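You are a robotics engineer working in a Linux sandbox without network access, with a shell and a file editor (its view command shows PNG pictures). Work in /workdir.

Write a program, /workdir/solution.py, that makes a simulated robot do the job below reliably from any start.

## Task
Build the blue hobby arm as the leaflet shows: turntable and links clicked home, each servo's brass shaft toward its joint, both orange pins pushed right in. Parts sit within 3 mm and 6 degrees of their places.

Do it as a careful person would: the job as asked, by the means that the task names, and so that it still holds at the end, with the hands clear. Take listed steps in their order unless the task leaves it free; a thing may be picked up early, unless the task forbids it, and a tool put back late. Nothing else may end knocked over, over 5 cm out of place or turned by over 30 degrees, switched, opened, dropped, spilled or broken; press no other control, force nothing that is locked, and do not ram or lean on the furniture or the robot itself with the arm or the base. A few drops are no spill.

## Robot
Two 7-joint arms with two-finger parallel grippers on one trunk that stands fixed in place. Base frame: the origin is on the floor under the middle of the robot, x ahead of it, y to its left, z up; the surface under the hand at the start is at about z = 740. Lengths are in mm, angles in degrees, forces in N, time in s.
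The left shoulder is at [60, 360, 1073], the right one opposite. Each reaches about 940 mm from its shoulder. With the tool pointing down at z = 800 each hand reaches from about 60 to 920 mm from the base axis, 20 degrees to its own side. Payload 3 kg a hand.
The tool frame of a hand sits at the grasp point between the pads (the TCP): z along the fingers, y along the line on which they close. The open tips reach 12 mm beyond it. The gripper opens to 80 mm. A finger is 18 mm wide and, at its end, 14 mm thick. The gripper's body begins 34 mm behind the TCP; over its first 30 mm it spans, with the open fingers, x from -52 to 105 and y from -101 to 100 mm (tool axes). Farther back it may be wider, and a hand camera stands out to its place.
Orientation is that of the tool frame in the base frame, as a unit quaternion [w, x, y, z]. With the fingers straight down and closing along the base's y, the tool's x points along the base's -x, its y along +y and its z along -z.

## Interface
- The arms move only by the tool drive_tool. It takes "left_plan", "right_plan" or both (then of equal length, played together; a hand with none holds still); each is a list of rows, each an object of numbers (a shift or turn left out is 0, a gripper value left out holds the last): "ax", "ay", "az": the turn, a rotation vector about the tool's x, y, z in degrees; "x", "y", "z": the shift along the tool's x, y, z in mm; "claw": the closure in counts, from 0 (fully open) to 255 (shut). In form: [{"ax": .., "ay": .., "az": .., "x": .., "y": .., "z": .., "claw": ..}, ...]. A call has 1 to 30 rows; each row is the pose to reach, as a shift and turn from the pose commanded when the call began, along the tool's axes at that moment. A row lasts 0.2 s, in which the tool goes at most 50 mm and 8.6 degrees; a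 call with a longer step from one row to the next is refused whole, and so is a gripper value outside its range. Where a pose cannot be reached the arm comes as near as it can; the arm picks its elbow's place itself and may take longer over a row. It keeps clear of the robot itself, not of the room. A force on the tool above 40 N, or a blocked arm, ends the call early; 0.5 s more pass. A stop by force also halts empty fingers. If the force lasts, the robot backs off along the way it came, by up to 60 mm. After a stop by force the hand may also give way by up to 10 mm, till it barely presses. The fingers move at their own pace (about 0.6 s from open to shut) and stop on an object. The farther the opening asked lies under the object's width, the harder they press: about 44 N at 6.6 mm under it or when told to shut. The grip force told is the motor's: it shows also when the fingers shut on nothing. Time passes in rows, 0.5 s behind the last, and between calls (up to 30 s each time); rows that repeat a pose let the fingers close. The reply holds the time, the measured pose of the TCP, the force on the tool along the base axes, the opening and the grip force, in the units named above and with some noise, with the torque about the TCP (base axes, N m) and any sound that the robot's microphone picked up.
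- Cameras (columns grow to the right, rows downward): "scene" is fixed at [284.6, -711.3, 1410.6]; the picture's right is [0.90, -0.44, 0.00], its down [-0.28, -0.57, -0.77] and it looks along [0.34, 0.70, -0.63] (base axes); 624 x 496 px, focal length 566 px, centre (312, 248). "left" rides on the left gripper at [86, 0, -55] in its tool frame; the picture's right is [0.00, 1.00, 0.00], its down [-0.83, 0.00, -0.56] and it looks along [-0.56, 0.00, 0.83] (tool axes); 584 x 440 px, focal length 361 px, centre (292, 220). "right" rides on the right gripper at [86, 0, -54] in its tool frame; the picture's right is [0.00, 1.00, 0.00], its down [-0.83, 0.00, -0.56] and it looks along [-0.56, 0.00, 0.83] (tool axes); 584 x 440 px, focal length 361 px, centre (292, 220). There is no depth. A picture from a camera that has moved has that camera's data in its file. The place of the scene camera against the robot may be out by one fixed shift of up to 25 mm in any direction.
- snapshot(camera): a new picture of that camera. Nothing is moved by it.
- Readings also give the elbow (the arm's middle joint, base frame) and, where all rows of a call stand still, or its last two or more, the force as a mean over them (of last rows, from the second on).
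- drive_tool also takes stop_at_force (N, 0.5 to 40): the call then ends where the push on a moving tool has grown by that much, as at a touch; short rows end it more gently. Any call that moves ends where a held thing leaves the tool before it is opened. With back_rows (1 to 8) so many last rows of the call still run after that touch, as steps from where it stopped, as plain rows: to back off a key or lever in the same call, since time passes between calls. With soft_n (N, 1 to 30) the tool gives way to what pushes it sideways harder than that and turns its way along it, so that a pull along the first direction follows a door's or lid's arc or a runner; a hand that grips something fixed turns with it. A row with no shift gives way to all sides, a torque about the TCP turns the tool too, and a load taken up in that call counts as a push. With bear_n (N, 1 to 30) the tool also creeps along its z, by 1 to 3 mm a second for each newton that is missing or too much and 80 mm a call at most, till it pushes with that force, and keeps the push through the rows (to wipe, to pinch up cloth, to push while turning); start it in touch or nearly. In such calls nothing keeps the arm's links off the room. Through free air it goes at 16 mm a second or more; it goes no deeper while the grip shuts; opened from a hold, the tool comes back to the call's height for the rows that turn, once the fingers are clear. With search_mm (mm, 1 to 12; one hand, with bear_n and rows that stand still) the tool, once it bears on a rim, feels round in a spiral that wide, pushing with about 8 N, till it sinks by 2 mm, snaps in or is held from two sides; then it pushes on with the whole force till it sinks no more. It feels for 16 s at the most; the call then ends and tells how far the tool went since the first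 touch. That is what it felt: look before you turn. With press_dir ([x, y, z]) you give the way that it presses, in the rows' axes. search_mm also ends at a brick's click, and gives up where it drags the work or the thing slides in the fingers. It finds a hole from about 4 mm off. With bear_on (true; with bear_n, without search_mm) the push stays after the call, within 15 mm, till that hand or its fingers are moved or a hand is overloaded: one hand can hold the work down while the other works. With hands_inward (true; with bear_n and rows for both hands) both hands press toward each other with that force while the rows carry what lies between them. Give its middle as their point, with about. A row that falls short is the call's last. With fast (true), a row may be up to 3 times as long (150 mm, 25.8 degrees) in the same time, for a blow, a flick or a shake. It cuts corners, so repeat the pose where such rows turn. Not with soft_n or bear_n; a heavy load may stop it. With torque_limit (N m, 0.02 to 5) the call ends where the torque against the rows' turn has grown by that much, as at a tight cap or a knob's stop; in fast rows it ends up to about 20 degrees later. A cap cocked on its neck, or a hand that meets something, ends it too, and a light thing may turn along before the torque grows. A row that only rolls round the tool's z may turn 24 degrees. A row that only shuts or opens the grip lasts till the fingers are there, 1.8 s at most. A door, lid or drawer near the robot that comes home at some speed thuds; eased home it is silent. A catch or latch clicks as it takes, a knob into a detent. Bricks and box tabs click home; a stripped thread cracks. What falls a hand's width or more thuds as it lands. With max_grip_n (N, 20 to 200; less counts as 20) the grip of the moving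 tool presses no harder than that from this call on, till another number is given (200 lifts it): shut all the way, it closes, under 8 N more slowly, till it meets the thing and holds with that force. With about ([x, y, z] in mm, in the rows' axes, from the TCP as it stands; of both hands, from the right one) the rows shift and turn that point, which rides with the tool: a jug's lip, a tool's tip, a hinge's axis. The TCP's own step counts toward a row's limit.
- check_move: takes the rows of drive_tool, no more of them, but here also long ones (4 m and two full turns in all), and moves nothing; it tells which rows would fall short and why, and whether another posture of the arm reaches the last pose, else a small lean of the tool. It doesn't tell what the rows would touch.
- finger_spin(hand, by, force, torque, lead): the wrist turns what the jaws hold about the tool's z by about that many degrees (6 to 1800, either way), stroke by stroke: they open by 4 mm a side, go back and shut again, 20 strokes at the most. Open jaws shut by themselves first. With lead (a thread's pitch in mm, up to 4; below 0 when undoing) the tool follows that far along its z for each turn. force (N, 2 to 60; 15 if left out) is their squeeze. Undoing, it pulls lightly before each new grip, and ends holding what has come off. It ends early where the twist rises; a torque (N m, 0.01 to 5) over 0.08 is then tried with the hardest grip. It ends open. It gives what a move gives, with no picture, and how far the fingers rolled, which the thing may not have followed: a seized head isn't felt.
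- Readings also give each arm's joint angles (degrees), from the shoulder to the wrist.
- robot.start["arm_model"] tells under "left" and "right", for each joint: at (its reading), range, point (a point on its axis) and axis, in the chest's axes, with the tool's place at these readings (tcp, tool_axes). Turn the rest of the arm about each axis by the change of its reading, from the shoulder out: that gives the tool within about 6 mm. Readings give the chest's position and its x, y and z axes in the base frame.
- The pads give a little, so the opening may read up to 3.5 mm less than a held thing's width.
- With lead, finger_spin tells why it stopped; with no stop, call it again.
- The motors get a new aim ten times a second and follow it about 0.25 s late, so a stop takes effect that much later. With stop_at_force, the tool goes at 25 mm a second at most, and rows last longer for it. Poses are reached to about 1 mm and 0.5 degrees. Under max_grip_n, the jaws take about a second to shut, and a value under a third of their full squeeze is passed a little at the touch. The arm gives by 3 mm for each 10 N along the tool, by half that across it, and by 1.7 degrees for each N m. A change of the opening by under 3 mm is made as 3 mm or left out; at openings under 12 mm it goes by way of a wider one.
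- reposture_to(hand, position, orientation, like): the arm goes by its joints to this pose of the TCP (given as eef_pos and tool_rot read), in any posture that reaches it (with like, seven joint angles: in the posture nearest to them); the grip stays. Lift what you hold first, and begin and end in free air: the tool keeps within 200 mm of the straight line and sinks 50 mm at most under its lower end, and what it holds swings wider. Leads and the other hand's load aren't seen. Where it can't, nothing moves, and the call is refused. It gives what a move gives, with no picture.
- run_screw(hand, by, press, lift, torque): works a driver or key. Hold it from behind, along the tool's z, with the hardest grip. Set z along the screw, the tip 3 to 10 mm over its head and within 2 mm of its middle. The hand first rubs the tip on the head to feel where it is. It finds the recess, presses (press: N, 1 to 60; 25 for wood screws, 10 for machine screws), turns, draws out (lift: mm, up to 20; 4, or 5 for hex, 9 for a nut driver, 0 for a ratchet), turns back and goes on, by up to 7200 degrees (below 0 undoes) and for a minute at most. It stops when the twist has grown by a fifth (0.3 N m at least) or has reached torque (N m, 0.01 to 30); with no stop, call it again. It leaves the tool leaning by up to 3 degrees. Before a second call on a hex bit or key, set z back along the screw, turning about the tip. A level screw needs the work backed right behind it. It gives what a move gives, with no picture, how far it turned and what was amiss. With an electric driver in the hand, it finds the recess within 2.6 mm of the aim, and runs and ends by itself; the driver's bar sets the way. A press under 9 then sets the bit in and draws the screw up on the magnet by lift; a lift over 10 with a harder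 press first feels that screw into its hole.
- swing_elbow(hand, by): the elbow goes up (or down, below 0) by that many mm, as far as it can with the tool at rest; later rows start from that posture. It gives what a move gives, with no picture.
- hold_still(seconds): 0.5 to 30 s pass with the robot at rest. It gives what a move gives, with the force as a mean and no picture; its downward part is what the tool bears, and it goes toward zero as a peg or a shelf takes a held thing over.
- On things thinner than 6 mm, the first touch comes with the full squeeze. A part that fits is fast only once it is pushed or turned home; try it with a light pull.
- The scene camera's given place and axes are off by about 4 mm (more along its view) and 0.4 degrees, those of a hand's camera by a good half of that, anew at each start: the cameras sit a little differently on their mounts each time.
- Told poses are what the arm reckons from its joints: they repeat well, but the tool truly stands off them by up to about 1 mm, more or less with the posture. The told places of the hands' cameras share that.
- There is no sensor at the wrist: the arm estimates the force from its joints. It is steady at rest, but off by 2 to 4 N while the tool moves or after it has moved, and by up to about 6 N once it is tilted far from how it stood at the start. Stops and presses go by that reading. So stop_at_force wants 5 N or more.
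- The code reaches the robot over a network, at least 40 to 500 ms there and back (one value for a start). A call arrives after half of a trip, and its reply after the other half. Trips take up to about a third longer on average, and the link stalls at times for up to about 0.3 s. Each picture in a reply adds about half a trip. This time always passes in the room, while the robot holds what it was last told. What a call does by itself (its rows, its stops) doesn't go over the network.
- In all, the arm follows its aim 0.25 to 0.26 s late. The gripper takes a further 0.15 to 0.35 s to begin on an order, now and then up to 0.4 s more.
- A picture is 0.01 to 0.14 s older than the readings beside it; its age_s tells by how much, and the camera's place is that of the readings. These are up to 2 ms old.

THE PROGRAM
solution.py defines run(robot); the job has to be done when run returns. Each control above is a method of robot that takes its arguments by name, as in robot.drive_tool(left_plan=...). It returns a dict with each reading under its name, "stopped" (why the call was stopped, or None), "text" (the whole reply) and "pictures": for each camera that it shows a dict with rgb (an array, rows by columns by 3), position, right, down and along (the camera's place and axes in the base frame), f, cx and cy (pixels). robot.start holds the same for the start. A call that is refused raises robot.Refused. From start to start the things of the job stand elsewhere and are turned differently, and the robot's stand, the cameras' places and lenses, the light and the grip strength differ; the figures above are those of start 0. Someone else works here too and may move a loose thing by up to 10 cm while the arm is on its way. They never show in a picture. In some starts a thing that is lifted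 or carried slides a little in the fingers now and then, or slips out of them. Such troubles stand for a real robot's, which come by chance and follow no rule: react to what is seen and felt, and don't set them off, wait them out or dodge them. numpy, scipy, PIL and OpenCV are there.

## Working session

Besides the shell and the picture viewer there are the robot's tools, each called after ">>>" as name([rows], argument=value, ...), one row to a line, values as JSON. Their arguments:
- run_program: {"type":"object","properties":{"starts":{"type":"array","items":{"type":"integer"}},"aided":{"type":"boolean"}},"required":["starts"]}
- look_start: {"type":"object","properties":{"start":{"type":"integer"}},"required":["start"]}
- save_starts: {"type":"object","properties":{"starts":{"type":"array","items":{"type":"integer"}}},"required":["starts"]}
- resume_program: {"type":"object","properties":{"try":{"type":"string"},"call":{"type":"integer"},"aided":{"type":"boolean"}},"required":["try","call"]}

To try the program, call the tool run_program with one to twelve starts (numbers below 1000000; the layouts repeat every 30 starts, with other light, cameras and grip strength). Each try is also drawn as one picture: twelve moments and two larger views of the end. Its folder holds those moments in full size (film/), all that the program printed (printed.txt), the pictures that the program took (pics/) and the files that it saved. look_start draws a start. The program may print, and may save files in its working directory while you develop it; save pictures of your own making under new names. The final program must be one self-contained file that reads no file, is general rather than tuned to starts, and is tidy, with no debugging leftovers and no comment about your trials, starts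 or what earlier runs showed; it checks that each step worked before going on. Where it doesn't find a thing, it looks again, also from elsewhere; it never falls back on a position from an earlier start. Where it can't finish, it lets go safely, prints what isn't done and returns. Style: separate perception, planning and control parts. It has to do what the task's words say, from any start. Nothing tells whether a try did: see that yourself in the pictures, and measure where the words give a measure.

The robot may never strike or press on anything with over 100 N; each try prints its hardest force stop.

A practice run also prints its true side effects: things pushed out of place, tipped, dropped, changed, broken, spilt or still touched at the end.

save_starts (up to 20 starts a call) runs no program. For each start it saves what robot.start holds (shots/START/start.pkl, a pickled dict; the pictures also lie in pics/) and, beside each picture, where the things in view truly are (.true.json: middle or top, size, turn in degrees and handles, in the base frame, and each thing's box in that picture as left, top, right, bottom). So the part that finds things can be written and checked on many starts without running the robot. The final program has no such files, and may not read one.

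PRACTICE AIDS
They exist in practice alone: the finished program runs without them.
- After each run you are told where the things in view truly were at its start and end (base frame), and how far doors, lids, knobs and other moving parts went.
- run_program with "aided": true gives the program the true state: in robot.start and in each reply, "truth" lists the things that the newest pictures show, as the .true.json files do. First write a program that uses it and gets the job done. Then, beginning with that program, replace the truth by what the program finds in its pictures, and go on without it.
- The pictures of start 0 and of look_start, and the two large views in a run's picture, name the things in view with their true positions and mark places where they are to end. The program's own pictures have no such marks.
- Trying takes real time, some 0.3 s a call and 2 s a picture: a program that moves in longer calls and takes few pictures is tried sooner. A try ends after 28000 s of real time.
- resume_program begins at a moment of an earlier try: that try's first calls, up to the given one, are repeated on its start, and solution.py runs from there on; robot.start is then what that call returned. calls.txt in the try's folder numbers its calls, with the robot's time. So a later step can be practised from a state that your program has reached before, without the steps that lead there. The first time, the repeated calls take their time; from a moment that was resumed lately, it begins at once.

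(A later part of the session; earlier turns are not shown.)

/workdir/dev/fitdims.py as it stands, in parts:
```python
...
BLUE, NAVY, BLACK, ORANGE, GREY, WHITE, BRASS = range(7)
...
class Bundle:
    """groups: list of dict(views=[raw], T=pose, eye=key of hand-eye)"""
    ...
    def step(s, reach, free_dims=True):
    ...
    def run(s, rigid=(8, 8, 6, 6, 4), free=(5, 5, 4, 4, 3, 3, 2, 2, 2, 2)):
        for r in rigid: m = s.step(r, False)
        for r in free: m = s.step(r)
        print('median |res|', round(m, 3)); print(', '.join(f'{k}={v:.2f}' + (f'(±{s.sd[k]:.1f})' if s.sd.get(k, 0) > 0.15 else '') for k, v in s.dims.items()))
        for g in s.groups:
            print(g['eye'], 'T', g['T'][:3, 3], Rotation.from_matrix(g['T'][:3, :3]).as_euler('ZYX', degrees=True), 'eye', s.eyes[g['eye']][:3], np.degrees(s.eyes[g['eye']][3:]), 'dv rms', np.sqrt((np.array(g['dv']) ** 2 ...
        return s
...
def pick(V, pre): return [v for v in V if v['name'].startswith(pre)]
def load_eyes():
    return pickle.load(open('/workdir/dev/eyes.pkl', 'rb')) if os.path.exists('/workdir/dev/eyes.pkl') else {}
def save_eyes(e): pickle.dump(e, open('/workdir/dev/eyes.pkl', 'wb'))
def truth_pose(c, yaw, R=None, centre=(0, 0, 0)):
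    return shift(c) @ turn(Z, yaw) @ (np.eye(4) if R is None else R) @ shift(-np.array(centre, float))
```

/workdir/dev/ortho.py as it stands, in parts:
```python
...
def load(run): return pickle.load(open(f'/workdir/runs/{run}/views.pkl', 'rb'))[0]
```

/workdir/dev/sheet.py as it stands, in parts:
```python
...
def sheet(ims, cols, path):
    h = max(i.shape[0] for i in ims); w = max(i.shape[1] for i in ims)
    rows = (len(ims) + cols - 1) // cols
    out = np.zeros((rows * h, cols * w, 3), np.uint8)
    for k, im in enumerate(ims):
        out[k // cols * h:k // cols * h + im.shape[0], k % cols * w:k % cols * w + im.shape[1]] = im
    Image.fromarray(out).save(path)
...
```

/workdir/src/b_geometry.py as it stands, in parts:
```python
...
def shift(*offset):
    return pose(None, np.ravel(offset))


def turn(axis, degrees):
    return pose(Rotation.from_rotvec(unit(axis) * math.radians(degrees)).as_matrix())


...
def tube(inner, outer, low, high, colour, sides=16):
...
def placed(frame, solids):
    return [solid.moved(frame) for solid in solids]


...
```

```bash
cd /workdir; cat > dev/f_base.py <<'EOF'
from fitdims import *
def base(R, h, ri, ro, hr, p0, p1, pw, ph, l0, lh, sx, sr, sh):
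    s = rod(R, 0, h, BLUE, sides=32) + tube(ri, ro, h, hr, BLUE)
    for a in (45, 135, 225, 315):
        s += placed(turn(Z, a), box((p0, p1), pw, (h, ph), BLUE) + box((l0, p1), pw, (ph, lh), BLUE))
    for x in (-sx, sx): s += placed(shift(x, 0, 0), rod(sr, h, sh, GREY, sides=8))
    return s
d = dict(R=48, h=4, ri=15, ro=18, hr=11, p0=23.7, p1=34.2, pw=12, ph=20, l0=30.5, lh=24, sx=40, sr=4, sh=6.5)
eyes = {}
groups = []
for s in (25, 27, 0, 3, 9, 14, 22, 29):
    V = load(f'008_start{s}')
    import json
    fs = [t for c in ('scene','right','left') for t in json.load(open(f'/workdir/shots/{s}/pics/000_{c}.true.json'))['things'] if t['name'] == 'finger stand'][0]['centre']
    for h in ('right', 'left'):
        groups.append(dict(views=pick(V, 'cal' + h), T=truth_pose([fs[0] + 55, fs[1] + 270, 740], -90), eye=f'{s}{h}'))
B = Bundle(base, d, groups[:6], eyes, view_sigma=(0.3, 0.07)).run(rigid=(10, 10, 8, 6, 4))
B = Bundle(base, B.dims, groups[6:], eyes, view_sigma=(0.3, 0.07)).run(rigid=(10, 10, 8, 6, 4, 3, 2, 2), free=())  if False else B
B2 = Bundle(base, B.dims, groups[6:], eyes, fixed=list(d), view_sigma=(0.3, 0.07)).run(rigid=(10, 10, 8, 6, 4), free=(3, 2, 2))
save_eyes(eyes)
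for g in groups[:2]:
    for v, dv in zip(g['views'], g['dv']): print(v['name'], dv * [1,1,1,57,57,57])
EOF
time python3 dev/f_base.py
```

```text
median |res| 0.235
R=45.77, h=3.73, ri=14.54, ro=17.44, hr=10.54, p0=22.95, p1=33.21, pw=11.64, ph=19.49, l0=29.65, lh=23.39, sx=38.93, sr=3.83, sh=6.61
25right T [619.28  15.13 740.64] [-89.97  -0.06   0.03] eye [-1.03 -1.14 -1.35] [ 0.03  0.11 -0.08] dv rms [0.07 0.08 0.18 0.03 0.01 0.01]
25left T [619.74  15.64 740.06] [-90.     0.06   0.12] eye [-1.85 -1.14  6.36] [-0.06  0.02 -0.03] dv rms [0.13 0.1  0.07 0.02 0.02 0.01]
27right T [620.    15.4  740.92] [-89.93  -0.08   0.16] eye [-0.93  1.41  0.65] [ 0.03 -0.11  0.02] dv rms [0.07 0.08 0.09 0.02 0.02 0.01]
27left T [620.58  15.2  740.02] [-89.99   0.     0.21] eye [ 0.81 -0.44  3.11] [-0.04 -0.1  -0.1 ] dv rms [0.06 0.09 0.15 0.02 0.01 0.01]
0right T [670.38  15.04 740.89] [-89.95   0.02   0.12] eye [ 0.17 -0.15 -0.38] [ 0.1  -0.25 -0.03] dv rms [0.07 0.1  0.13 0.02 0.01 0.02]
0left T [669.48  16.21 739.19] [-90.02   0.16   0.16] eye [-1.63  1.85  5.25] [-0.05 -0.2   0.08] dv rms [0.08 0.17 0.2  0.04 0.02 0.01]
median |res| 0.216
R=45.77, h=3.73, ri=14.54, ro=17.44, hr=10.54, p0=22.95, p1=33.21, pw=11.64, ph=19.49, l0=29.65, lh=23.39, sx=38.93, sr=3.83, sh=6.61
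3right T [669.52  65.3  740.65] [-90.04  -0.1    0.1 ] eye [ 0.79 -0.04 -2.42] [ 0.18 -0.1  -0.16] dv rms [0.1  0.1  0.15 0.03 0.01 0.02]
3left T [669.53  64.22 740.26] [-90.07  -0.06   0.05] eye [0.67 0.49 3.38] [-0.02  0.3  -0.06] dv rms [0.08 0.14 0.19 0.02 0.01 0.02]
9right T [620.29 -34.57 741.11] [-89.92  -0.06   0.19] eye [0.78 0.12 4.71] [ 0.01 -0.07  0.07] dv rms [0.05 0.1  0.1  0.03 0.01 0.02]
9left T [619.57 -35.02 739.74] [-90.08   0.02   0.19] eye [-1.62  0.64  1.26] [-0.09  0.1  -0.  ] dv rms [0.04 0.05 0.1  0.02 0.01 0.01]
14right T [619.92  15.05 741.59] [-89.98  -0.05   0.1 ] eye [-2.54 -0.77  3.27] [0.3  0.25 0.14] dv rms [0.06 0.11 0.16 0.02 0.01 0.01]
14left T [619.94  15.14 739.57] [-89.85   0.03   0.08] eye [2.46 0.62 0.91] [ 0.09 -0.11 -0.14] dv rms [0.07 0.09 0.14 0.01 0.01 0.02]
22right T [619.84  14.93 740.63] [-89.92  -0.06   0.13] eye [ 0.5  -1.32  0.2 ] [ 0.13  0.25 -0.05] dv rms [0.09 0.09 0.09 0.02 0.02 0.02]
22left T [621.14  14.51 739.86] [-89.99  -0.09   0.2 ] eye [ 0.2  -1.89  5.77] [-0.13  0.02 -0.2 ] dv rms [0.1  0.12 0.17 0.02 0.02 0.02]
29right T [620.13 -84.36 741.11] [-89.82  -0.05   0.27] eye [2.48 0.27 7.06] [ 0.05  0.1  -0.  ] dv rms [0.07 0.12 0.13 0.02 0.01 0.01]
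29left T [620.21 -84.68 739.99] [-89.88  -0.03   0.23] eye [ 2.11 -1.53 -2.52] [ 0.12  0.14 -0.02] dv rms [0.13 0.1  0.32 0.03 0.02 0.01]
calright_0_56_300 [ 0.04  0.09 -0.01 -0.03  0.   -0.  ]
calright_0_56_150 [-0.09 -0.01 -0.2  -0.02 -0.   -0.  ]
calright_0_30_170 [-0.08  0.06 -0.17  0.04 -0.   -0.  ]
calright_0_35_300 [ 0.17  0.11  0.07 -0.01  0.04  0.  ]
calright_45_75_260 [-0.03 -0.01  0.16 -0.   -0.01  0.01]
calright_90_56_150 [-0.05 -0.14  0.07 -0.01 -0.01 -0.02]
calright_90_40_280 [-0.12 -0.1   0.06  0.05 -0.03 -0.01]
calright_140_56_240 [ 0.04 -0.09  0.19  0.03  0.01 -0.  ]
calright_140_56_160 [ 0.05 -0.05  0.12  0.    0.   -0.01]
calright_-60_56_160 [ 0.03  0.02 -0.47 -0.04 -0.    0.01]
calright_-90_56_260 [ 0.    0.06  0.12 -0.01 -0.01  0.02]
calright_-45_45_210 [ 0.01  0.03  0.03 -0.    0.01 -0.  ]
calleft_0_56_300 [-0.09 -0.02 -0.03 -0.   -0.03  0.  ]
calleft_0_56_150 [ 0.1   0.08 -0.05 -0.03  0.   -0.01]
calleft_0_30_170 [0.11 0.13 0.04 0.04 0.01 0.01]
calleft_0_35_300 [ 0.14  0.13 -0.06 -0.03  0.03 -0.  ]
calleft_45_75_260 [-0.12 -0.01  0.06  0.01 -0.02  0.01]
calleft_90_56_150 [-0.02 -0.07 -0.12 -0.01  0.01  0.02]
calleft_90_40_280 [-0.17  0.16  0.1   0.   -0.04  0.01]
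calleft_140_56_240 [ 0.05 -0.05  0.08  0.01  0.01  0.01]
calleft_140_56_160 [-0.01 -0.14 -0.01 -0.01  0.02  0.01]
calleft_-60_56_160 [-0.26 -0.13 -0.05 -0.02 -0.02 -0.04]
calleft_-90_56_260 [ 0.1  -0.11  0.04  0.02  0.03 -0.  ]
calleft_-45_45_210 [ 0.13 -0.01  0.15  0.01  0.01 -0.01]
real	0m37.367s
user	1m12.985s
sys	0m0.965s
```

```bash
cd /workdir; cat > dev/t2.py <<'EOF'
from fitdims import *
exec(open('/workdir/dev/f_base.py').read().split('d = dict')[0].split('import *')[1])
d = dict(R=45.77, h=3.73, ri=14.54, ro=17.44, hr=10.54, p0=22.95, p1=33.21, pw=11.64, ph=19.49, l0=29.65, lh=23.39, sx=38.93, sr=3.83, sh=6.61)
for s, h, c in ((25, 'left', [620, 15, 740]), (9, 'right', [620, -35, 741]), (25, 'right', [620, 15, 740.6])):
  for f in (355, 358, 361, 364, 367):
    eyes = load_eyes()
    vs = [dict(v, f=f) for v in pick(load(f'008_start{s}'), 'cal' + h)]
    g = dict(views=vs, T=truth_pose(c, -90), eye=f'{s}{h}')
    B = Bundle(base, d, [g], eyes, fixed=list(d), view_sigma=(0.02, 0.004))
    for r in (5, 4, 3, 2, 2): m = B.step(r)
    print(s, h, f, round(m, 3), g['T'][:3, 3], eyes[g['eye']][:3])
V = load('008_start25') 
ims = [v['rgb'][250:] for v in pick(V, 'ownright')] + [v['rgb'][250:] for v in pick(load('008_start29'), 'ownright')]
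sheet([cv2.resize((255*(i/255.)**.6).astype('uint8'), None, fx=1.6, fy=1.6) for i in ims], 2, '/workdir/m.png')
EOF
time python3 dev/t2.py
```

```text
25 left 355 0.344 [619.71  15.63 739.84] [-1.8  -1.47  9.15]
25 left 358 0.297 [619.72  15.64 739.81] [-1.79 -1.43  7.86]
25 left 361 0.275 [619.72  15.65 739.78] [-1.79 -1.37  6.54]
25 left 364 0.301 [619.71  15.65 739.75] [-1.8  -1.29  5.22]
25 left 367 0.349 [619.7   15.65 739.73] [-1.82 -1.2   3.89]
9 right 355 0.337 [620.26 -34.51 741.52] [1.   0.15 7.07]
9 right 358 0.288 [620.27 -34.52 741.44] [0.99 0.17 5.8 ]
9 right 361 0.274 [620.27 -34.53 741.38] [0.98 0.24 4.46]
9 right 364 0.294 [620.27 -34.53 741.35] [0.96 0.31 3.11]
9 right 367 0.332 [620.26 -34.53 741.33] [0.95 0.4  1.75]
25 right 355 0.318 [619.21  15.22 740.92] [-1.09 -1.19  1.16]
25 right 358 0.267 [619.2   15.22 740.9 ] [-1.1  -1.13 -0.22]
25 right 361 0.231 [619.2   15.22 740.89] [-1.11 -1.06 -1.63]
25 right 364 0.243 [619.19  15.22 740.87] [-1.12 -0.97 -3.05]
25 right 367 0.292 [619.19  15.22 740.85] [-1.14 -0.88 -4.46]
real	0m10.554s
user	0m18.860s
sys	0m0.284s
```

View /workdir/m.png

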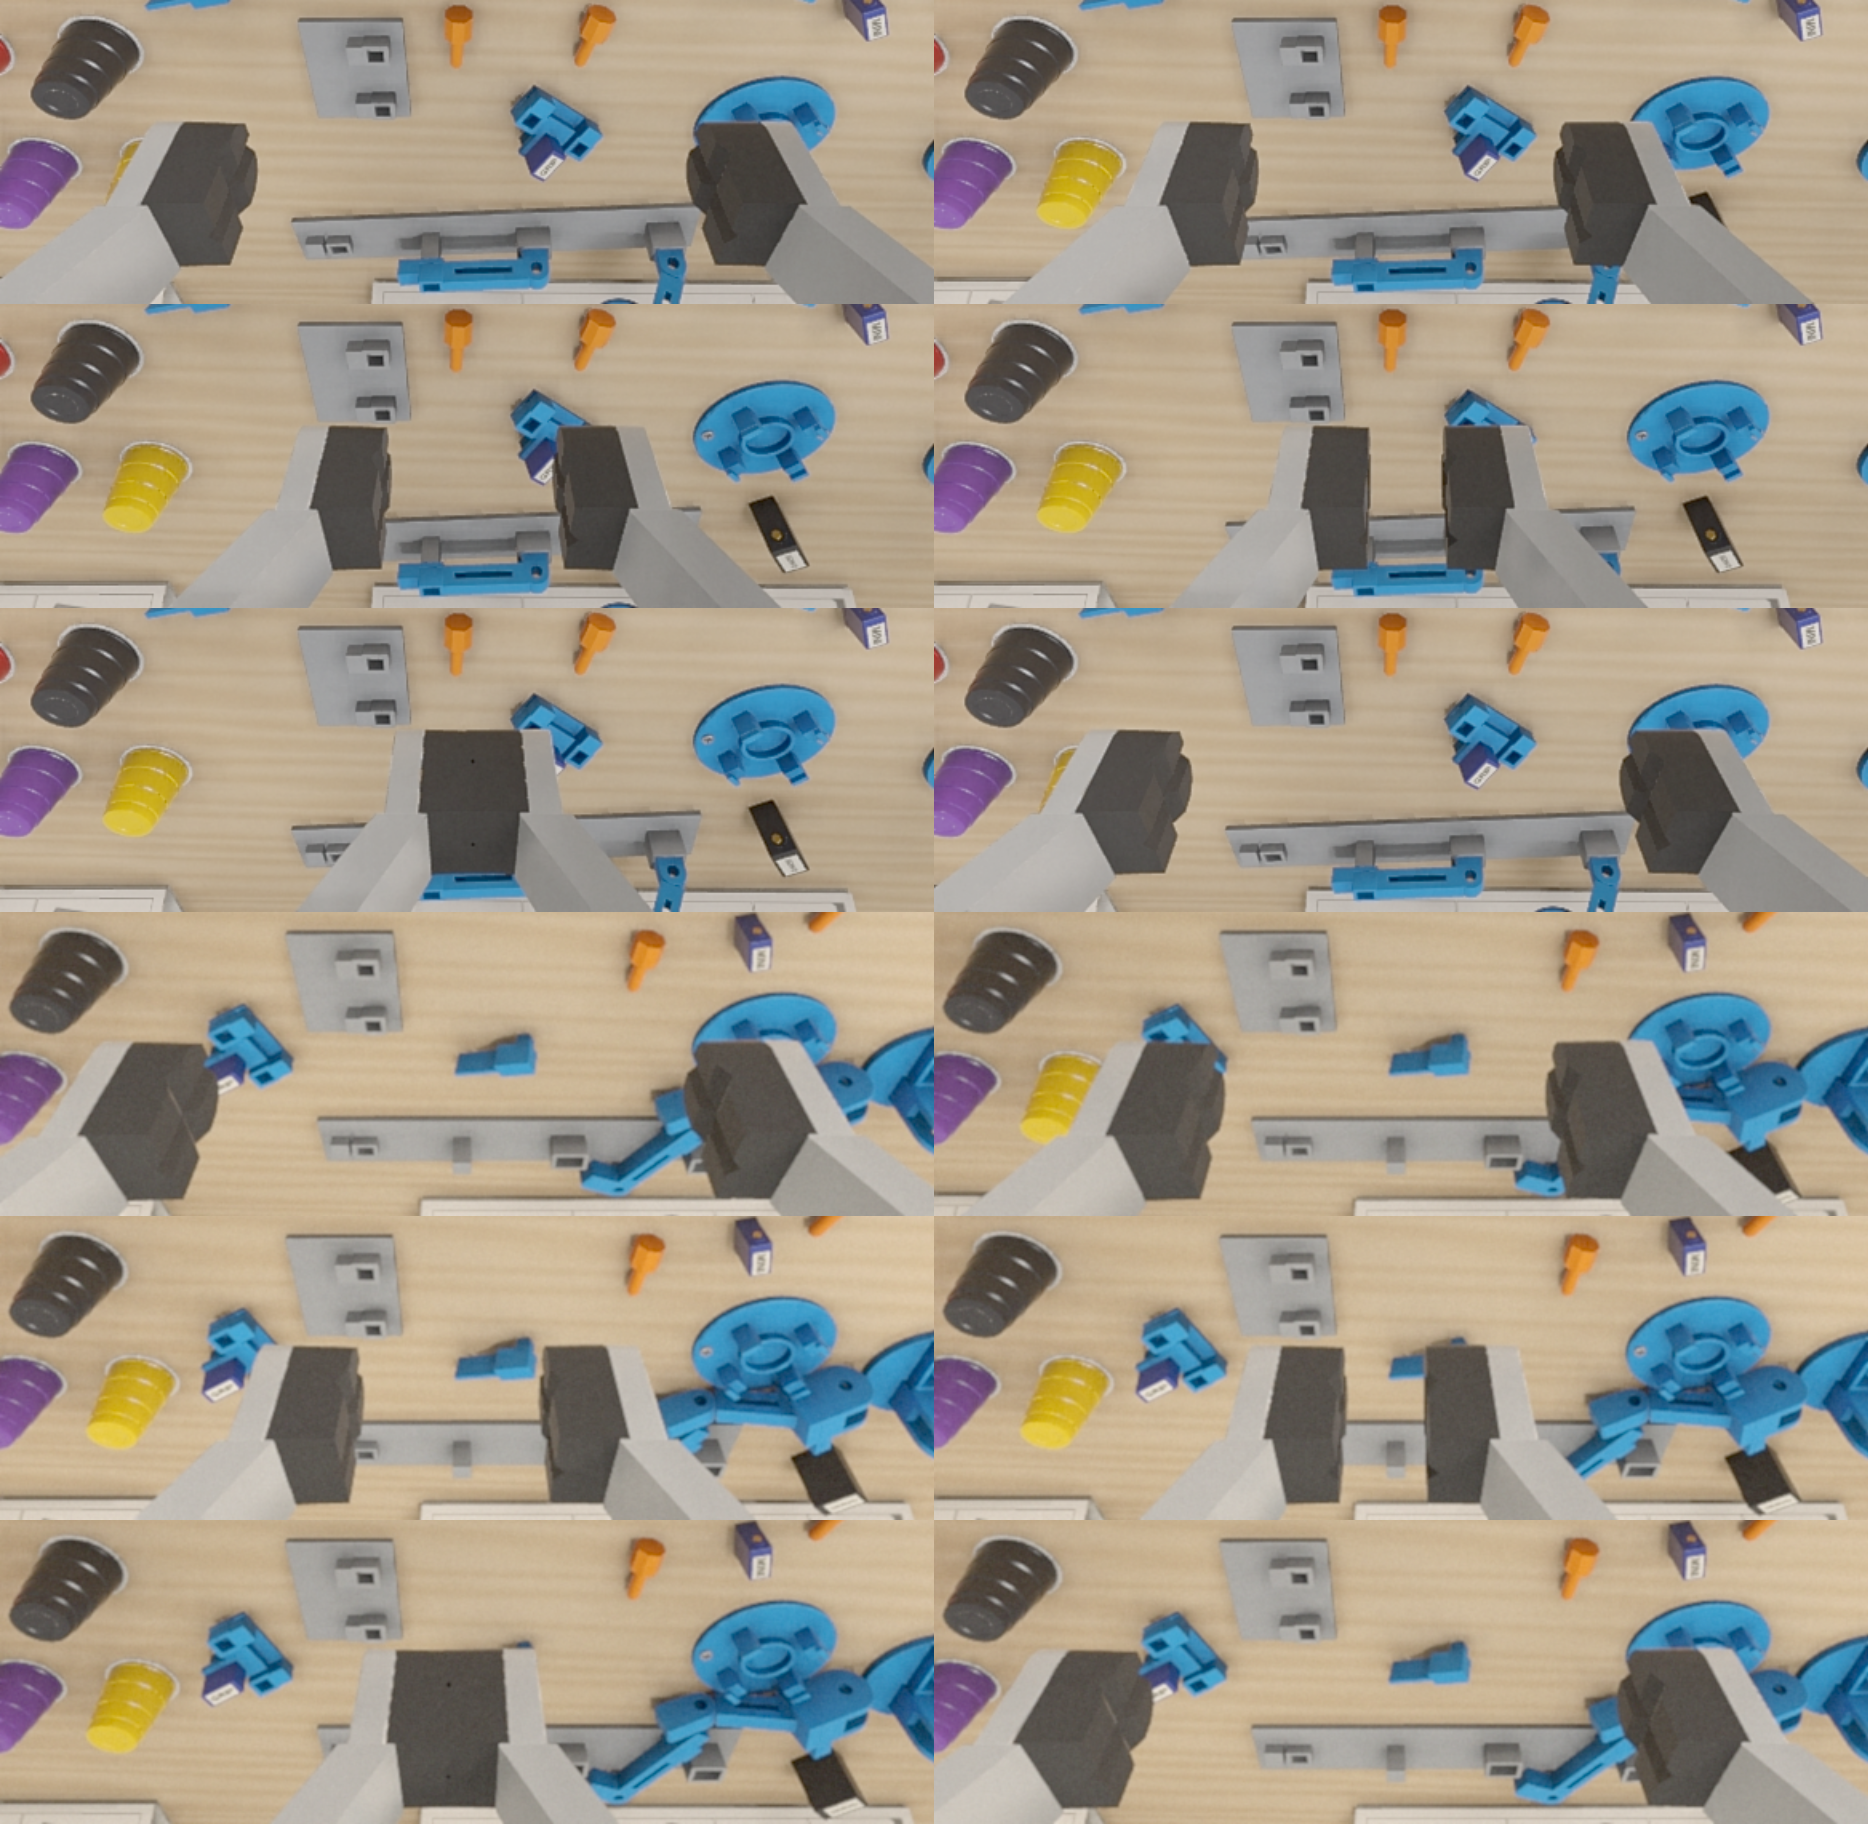

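```bash
cd /workdir && ls . src dev runs && cat src/a_head.py src/b_geometry.py src/d_view.py
```

```text
.:
dev
m.png
m2.png
m3.png
m_scene.png
pics
runs
shots
solution.py
src
start0

dev:
common.py
eyes.pkl
f_base.py
fitdims.py
lib0.py
lib1.py
ortho.py
sheet.py
t1.py
t2.py

runs:
003_start3
004_start0
005_start26
006_start25
007_start25
007_start27
007_start29
008_start0
008_start14
008_start22
008_start25
008_start27
008_start29
008_start3
008_start9

src:
a_head.py
b_geometry.py
d_view.py
"""Builds the blue hobby arm of the leaflet with a two-armed robot.

The file has five parts: geometry, the kit's shapes, perception, planning and
control. Lengths are in mm, forces in N and angles in degrees unless a name
says otherwise. A pose is a 4 x 4 matrix.
"""
import math
from functools import cached_property

import cv2
import numpy as np
from scipy import ndimage
from scipy.spatial import cKDTree
from scipy.spatial.transform import Rotation


# ============================================================== GEOMETRY

X, Y, Z = np.eye(3)


def unit(v):
    v = np.asarray(v, float)
    return v / np.maximum(np.linalg.norm(v, axis=-1, keepdims=True), 1e-12)


def pose(rotation=None, position=(0, 0, 0)):
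    out = np.eye(4)
    if rotation is not None:
        out[:3, :3] = rotation
    out[:3, 3] = position
    return out


def shift(*offset):
    return pose(None, np.ravel(offset))


def turn(axis, degrees):
    return pose(Rotation.from_rotvec(unit(axis) * math.radians(degrees)).as_matrix())


def inverse(poses):
    out = np.zeros_like(poses)
    back = np.swapaxes(poses[..., :3, :3], -1, -2)
    out[..., :3, :3] = back
    out[..., :3, 3] = -(back @ poses[..., :3, 3:])[..., 0]
    out[..., 3, 3] = 1
    return out


def apply(poses, points):
    """Points moved by one pose (n x 3) or by each of m poses (m x n x 3)."""
    return points @ np.swapaxes(poses[..., :3, :3], -1, -2) + poses[..., None, :3, 3]


def nudged(start, step, centre):
    """A pose shifted by step[:3] and turned about a centre by step[3:] (radians)."""
    spin = Rotation.from_rotvec(step[3:]).as_matrix()
    return pose(spin, centre - spin @ centre + step[:3]) @ start


def angle_between(a, b):
    """The turn from one pose to another."""
    trace = (a[..., :3, :3] * b[..., :3, :3]).sum((-1, -2))
    return np.degrees(np.arccos(np.clip((trace - 1) / 2, -1, 1)))


def blend(a, b, share):
    """The pose that lies a share of the straight way from a to b."""
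    spin = Rotation.from_matrix(a[:3, :3].T @ b[:3, :3]).as_rotvec()
    return pose(a[:3, :3] @ Rotation.from_rotvec(spin * share).as_matrix(),
                a[:3, 3] + (b[:3, 3] - a[:3, 3]) * share)


def circle(radius, count, phase=0.0):
    angles = (np.arange(count) + phase) * 2 * np.pi / count
    return radius * np.stack([np.cos(angles), np.sin(angles)], 1)


def lifted(outline, height):
    return np.column_stack([outline, np.full(len(outline), float(height))])


class Solid:
    """A convex body between two parallel outlines, with the lines that it shows."""

    def __init__(self, bottom, top, colour, lines=(), barrels=()):
        self.bottom, self.top, self.colour = bottom, top, colour
        self.lines, self.barrels = list(lines), list(barrels)
        along = np.roll(bottom, -1, 0) - bottom
        up = unit(np.cross(along[0], along[1]))
        self.normals = np.vstack([unit(np.cross(along, top - bottom)), -up, up])
        self.offsets = (self.normals * np.vstack([bottom, bottom[:1], top[:1]])).sum(1)

    def moved(self, frame):
        return Solid(apply(frame, self.bottom), apply(frame, self.top), self.colour,
                     [apply(frame, line) for line in self.lines],
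                     [(apply(frame, ends), radius) for ends, radius in self.barrels])

    def faces(self):
        count = len(self.bottom)
        sides = [np.array([self.bottom[i], self.bottom[(i + 1) % count],
                           self.top[(i + 1) % count], self.top[i]]) for i in range(count)]
        return sides + [self.bottom, self.top]


def closed(points):
    return np.vstack([points, points[:1]])


def prism(outline, low, high, colour):
    bottom, top = lifted(outline, low), lifted(outline, high)
    lines = [closed(bottom), closed(top)] + [np.array(pair) for pair in zip(bottom, top)]
    return [Solid(bottom, top, colour, lines)]


def box(xs, ys, zs, colour):
    """A box; each extent is a pair of limits or a width about the origin."""
    (x0, x1), (y0, y1), (z0, z1) = [sorted(e) if np.ndim(e) else (-e / 2, e / 2) for e in (xs, ys, zs)]
    return prism(np.array([[x0, y0], [x1, y0], [x1, y1], [x0, y1]], float), z0, z1, colour)


def rim(radius, height):
    return closed(lifted(circle(radius, 72), height))


def rod(radius, low, high, colour, tip_radius=None, sides=16):
    tip = radius if tip_radius is None else tip_radius
    barrels = [(np.array([low * Z, high * Z]), radius)] if tip_radius is None else []
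    return [Solid(lifted(circle(radius, sides), low), lifted(circle(tip, sides), high), colour,
                  [rim(radius, low), rim(tip, high)], barrels)]


def tube(inner, outer, low, high, colour, sides=16):
    near, far = circle(inner / math.cos(math.pi / sides), sides), circle(outer, sides)
    outlines = [np.array([near[i - 1], far[i - 1], far[i], near[i]]) for i in range(sides)]
    solids = [Solid(lifted(outline, low), lifted(outline, high), colour) for outline in outlines]
    solids[0].lines = [rim(radius, height) for radius in (inner, outer) for height in (low, high)]
    solids[0].barrels = [(np.array([low * Z, high * Z]), outer)]
    return solids


def walls(outer_x, outer_y, inner_x, inner_y, zs, colour):
    """The four walls of a socket."""
    ox, oy, ix, iy = [e if np.ndim(e) else (-e / 2, e / 2) for e in (outer_x, outer_y, inner_x, inner_y)]
    return (box((ox[0], ix[0]), oy, zs, colour) + box((ix[1], ox[1]), oy, zs, colour)
            + box(ix, (oy[0], iy[0]), zs, colour) + box(ix, (iy[1], oy[1]), zs, colour))


def placed(frame, solids):
    return [solid.moved(frame) for solid in solids]


class Shape:
    """A rigid thing: a union of convex solids."""

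    def __init__(self, solids):
        self.solids = solids
        self.normals = np.vstack([s.normals for s in solids]).astype(np.float32)
        self.offsets = np.concatenate([s.offsets for s in solids]).astype(np.float32)
        self.firsts = np.cumsum([0] + [len(s.offsets) for s in solids[:-1]])
        self.corners = np.vstack([np.vstack([s.bottom, s.top]) for s in solids])
        self.low, self.high = self.corners.min(0), self.corners.max(0)
        self.centre = (self.low + self.high) / 2
        self.radius = np.linalg.norm(self.corners - self.centre, axis=1).max()
        self.segments = np.vstack([np.stack([line[:-1], line[1:]], 1) for s in solids for line in s.lines])
        self.barrels = [barrel for s in solids for barrel in s.barrels]

    def depths(self, points):
        """How far each point lies outside each solid (below 0: inside)."""
        above = points.astype(np.float32) @ self.normals.T - self.offsets
        return np.maximum.reduceat(above, self.firsts, axis=1)

    def depth(self, points):
        return self.depths(points).min(1)

    def hits(self, eye, points, shrink=0.0):
        """Where the rays from the eye first enter the shape, as shares of the
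        way to the points (inf: nowhere), and which solid they enter."""
        gap = self.offsets - np.float32(shrink) - self.normals @ eye.astype(np.float32)
        rate = (points - eye).astype(np.float32) @ self.normals.T
        rate[np.abs(rate) < 1e-6] = 1e-6
        share = gap / rate
        enter = np.maximum.reduceat(np.where(rate < 0, share, np.float32(0)), self.firsts, axis=1)
        leave = np.minimum.reduceat(np.where(rate > 0, share, np.float32(np.inf)), self.firsts, axis=1)
        enter[enter >= leave] = np.inf
        return enter.min(1), enter.argmin(1)

    @cached_property
    def crease_marks(self):
        """Points about 1.5 mm apart on the real creases: segment numbers and shares."""
        lengths = np.linalg.norm(self.segments[:, 1] - self.segments[:, 0], axis=1)
        ends = np.cumsum(lengths)
        at = np.arange(0.75, ends[-1], 1.5)
        index = np.searchsorted(ends, at)
        share = 1 - (ends[index] - at) / lengths[index]
        points, tangents = self.on_segments(index, share)
        side = unit(np.cross(tangents, [0.53, 0.31, 0.79]))
        around = circle(0.45, 24, 0.5)
        probes = points[:, None] + around[:, :1] * side[:, None] + around[:, 1:] * np.cross(tangents, side)[:, None]
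        depths = np.vstack([self.depths(part) for part in np.array_split(probes.reshape(-1, 3), 24)])
        inside = (depths.min(1) < 0).reshape(-1, 24)
        colours = np.array([s.colour for s in self.solids])[depths.argmin(1)].reshape(-1, 24)
        filled = inside.sum(1)
        two_colours = np.where(inside, colours, -1).max(1) != np.where(inside, colours, 99).min(1)
        real = (filled < 23) & ((np.abs(filled - 12) > 1) | two_colours)
        for i, j in sorted(cKDTree(points).query_pairs(0.8)):
            if real[i] and abs(tangents[i] @ tangents[j]) > 0.9:
                real[j] = False
        return index[real], share[real]

    def on_segments(self, index, share):
        start, end = self.segments[index, 0], self.segments[index, 1]
        return start + (end - start) * share[:, None], unit(end - start)

    @cached_property
    def creases(self):
        return self.on_segments(*self.crease_marks)

    def contours(self, eye):
        """Points and tangents of the lines along which round walls turn away from the eye."""
        points, tangents = [np.zeros((0, 3))], [np.zeros((0, 3))]
        for (start, end), radius in self.barrels:
            axis = unit(end - start)
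            out = eye - start - axis * ((eye - start) @ axis)
            near = min(radius / max(np.linalg.norm(out), 1e-6), 1.0)
            count = int(np.linalg.norm(end - start) / 1.5 + 0.25)
            spine = start + (end - start) * ((np.arange(count) + 0.5) / max(count, 1))[:, None]
            for sign in (-1, 1):
                side = near * unit(out) + sign * math.sqrt(1 - near ** 2) * np.cross(axis, unit(out))
                points.append(spine + radius * side)
                tangents.append(np.tile(axis, (count, 1)))
        return np.vstack(points), np.vstack(tangents)

    def skin(self, spacing):
        """Points on the outer surface, about so far apart, with normals and colours."""
        points, normals, colours = [], [], []
        for solid in self.solids:
            for face, normal in zip(solid.faces(), solid.normals):
                u = unit(face[1] - face[0])
                axes = np.array([u, np.cross(normal, u)])
                flat = (face - face[0]) @ axes.T
                ticks = [lo + (hi - lo) * (np.arange(n) + 0.5) / n for lo, hi in zip(flat.min(0), flat.max(0))
                         for n in [max(1, round((hi - lo) / spacing))]]
                grid = face[0] + np.stack(np.meshgrid(*ticks), -1).reshape(-1, 2) @ axes
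                grid = grid[(grid @ solid.normals.T - solid.offsets).max(1) < 1e-3]
                points.append(grid)
                normals.append(np.tile(normal, (len(grid), 1)))
                colours.append(np.full(len(grid), solid.colour))
        points, normals, colours = np.vstack(points), np.vstack(normals), np.concatenate(colours)
        outer = self.depth(points + 0.2 * normals) > 0
        return points[outer], normals[outer], colours[outer]


# ============================================================ PERCEPTION


class View:
    """One picture with the pose of its camera (x right, y down, z along)."""

    def __init__(self, rgb, camera, focal, centre):
        self.rgb, self.camera, self.focal = rgb, camera, focal
        self.centre = np.asarray(centre, float) - 0.5
        self.height, self.width = rgb.shape[:2]

    @property
    def eye(self):
        return self.camera[:3, 3]

    @cached_property
    def smooth(self):
        return cv2.GaussianBlur(self.rgb.astype(np.float32), (0, 0), 0.7)

    def project(self, points):
        local = (points - self.eye) @ self.camera[:3, :3]
        depth = np.maximum(local[..., 2], 1.0)
        return local[..., :2] / depth[..., None] * self.focal + self.centre, depth

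    def rays(self, pixels):
        flat = (pixels - self.centre) / self.focal
        return np.concatenate([flat, np.ones(flat.shape[:-1] + (1,))], -1) @ self.camera[:3, :3].T

    def covers(self, pixels, border=0):
        return ((pixels[..., 0] >= border) & (pixels[..., 0] <= self.width - 1 - border)
                & (pixels[..., 1] >= border) & (pixels[..., 1] <= self.height - 1 - border))

    def across(self, points, tangents):
        """Pixels of points on lines, the lines' normals in the picture, and how
        a point's shift in space moves it along that normal (pixels per mm)."""
        pixels, depth = self.project(points)
        along = unit(self.project(points + 0.1 * tangents)[0] - pixels)
        normals = np.stack([-along[:, 1], along[:, 0]], 1)
        tilt = -(normals * (pixels - self.centre)).sum(1)
        gain = np.column_stack([normals * self.focal, tilt]) / depth[:, None]
        return pixels, normals, gain @ self.camera[:3, :3].T

    def edges_near(self, pixels, normals, reach):
        """Offset along each normal of the likeliest edge, and its contrast per pixel."""
        steps = np.arange(-reach - 1, reach + 1.01, 0.5)
        along = np.stack([normals[:, 1], -normals[:, 0]], 1)
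        line = pixels[:, None] + normals[:, None] * steps[:, None]
        profile = sum(cv2.remap(self.smooth, (line + side * along[:, None]).astype(np.float32), None,
                                cv2.INTER_LINEAR, borderMode=cv2.BORDER_REPLICATE) for side in (-1.2, 0, 1.2)) / 3
        slope = np.linalg.norm(profile[:, 2:] - profile[:, :-2], axis=2)
        before, here, after = slope[:, :-2], slope[:, 1:-1], slope[:, 2:]
        places = steps[2:-2]
        merit = np.where((here >= before) & (here > after), np.sqrt(here) * np.exp(-(places / reach) ** 2), 0)
        rows, best = np.arange(len(pixels)), merit.argmax(1)
        before, here, after = before[rows, best], here[rows, best], after[rows, best]
        fine = 0.25 * (before - after) / np.minimum(before - 2 * here + after, -1e-6)
        return places[best] + np.clip(fine, -0.5, 0.5), np.where(merit[rows, best] > 0, here, 0)
```

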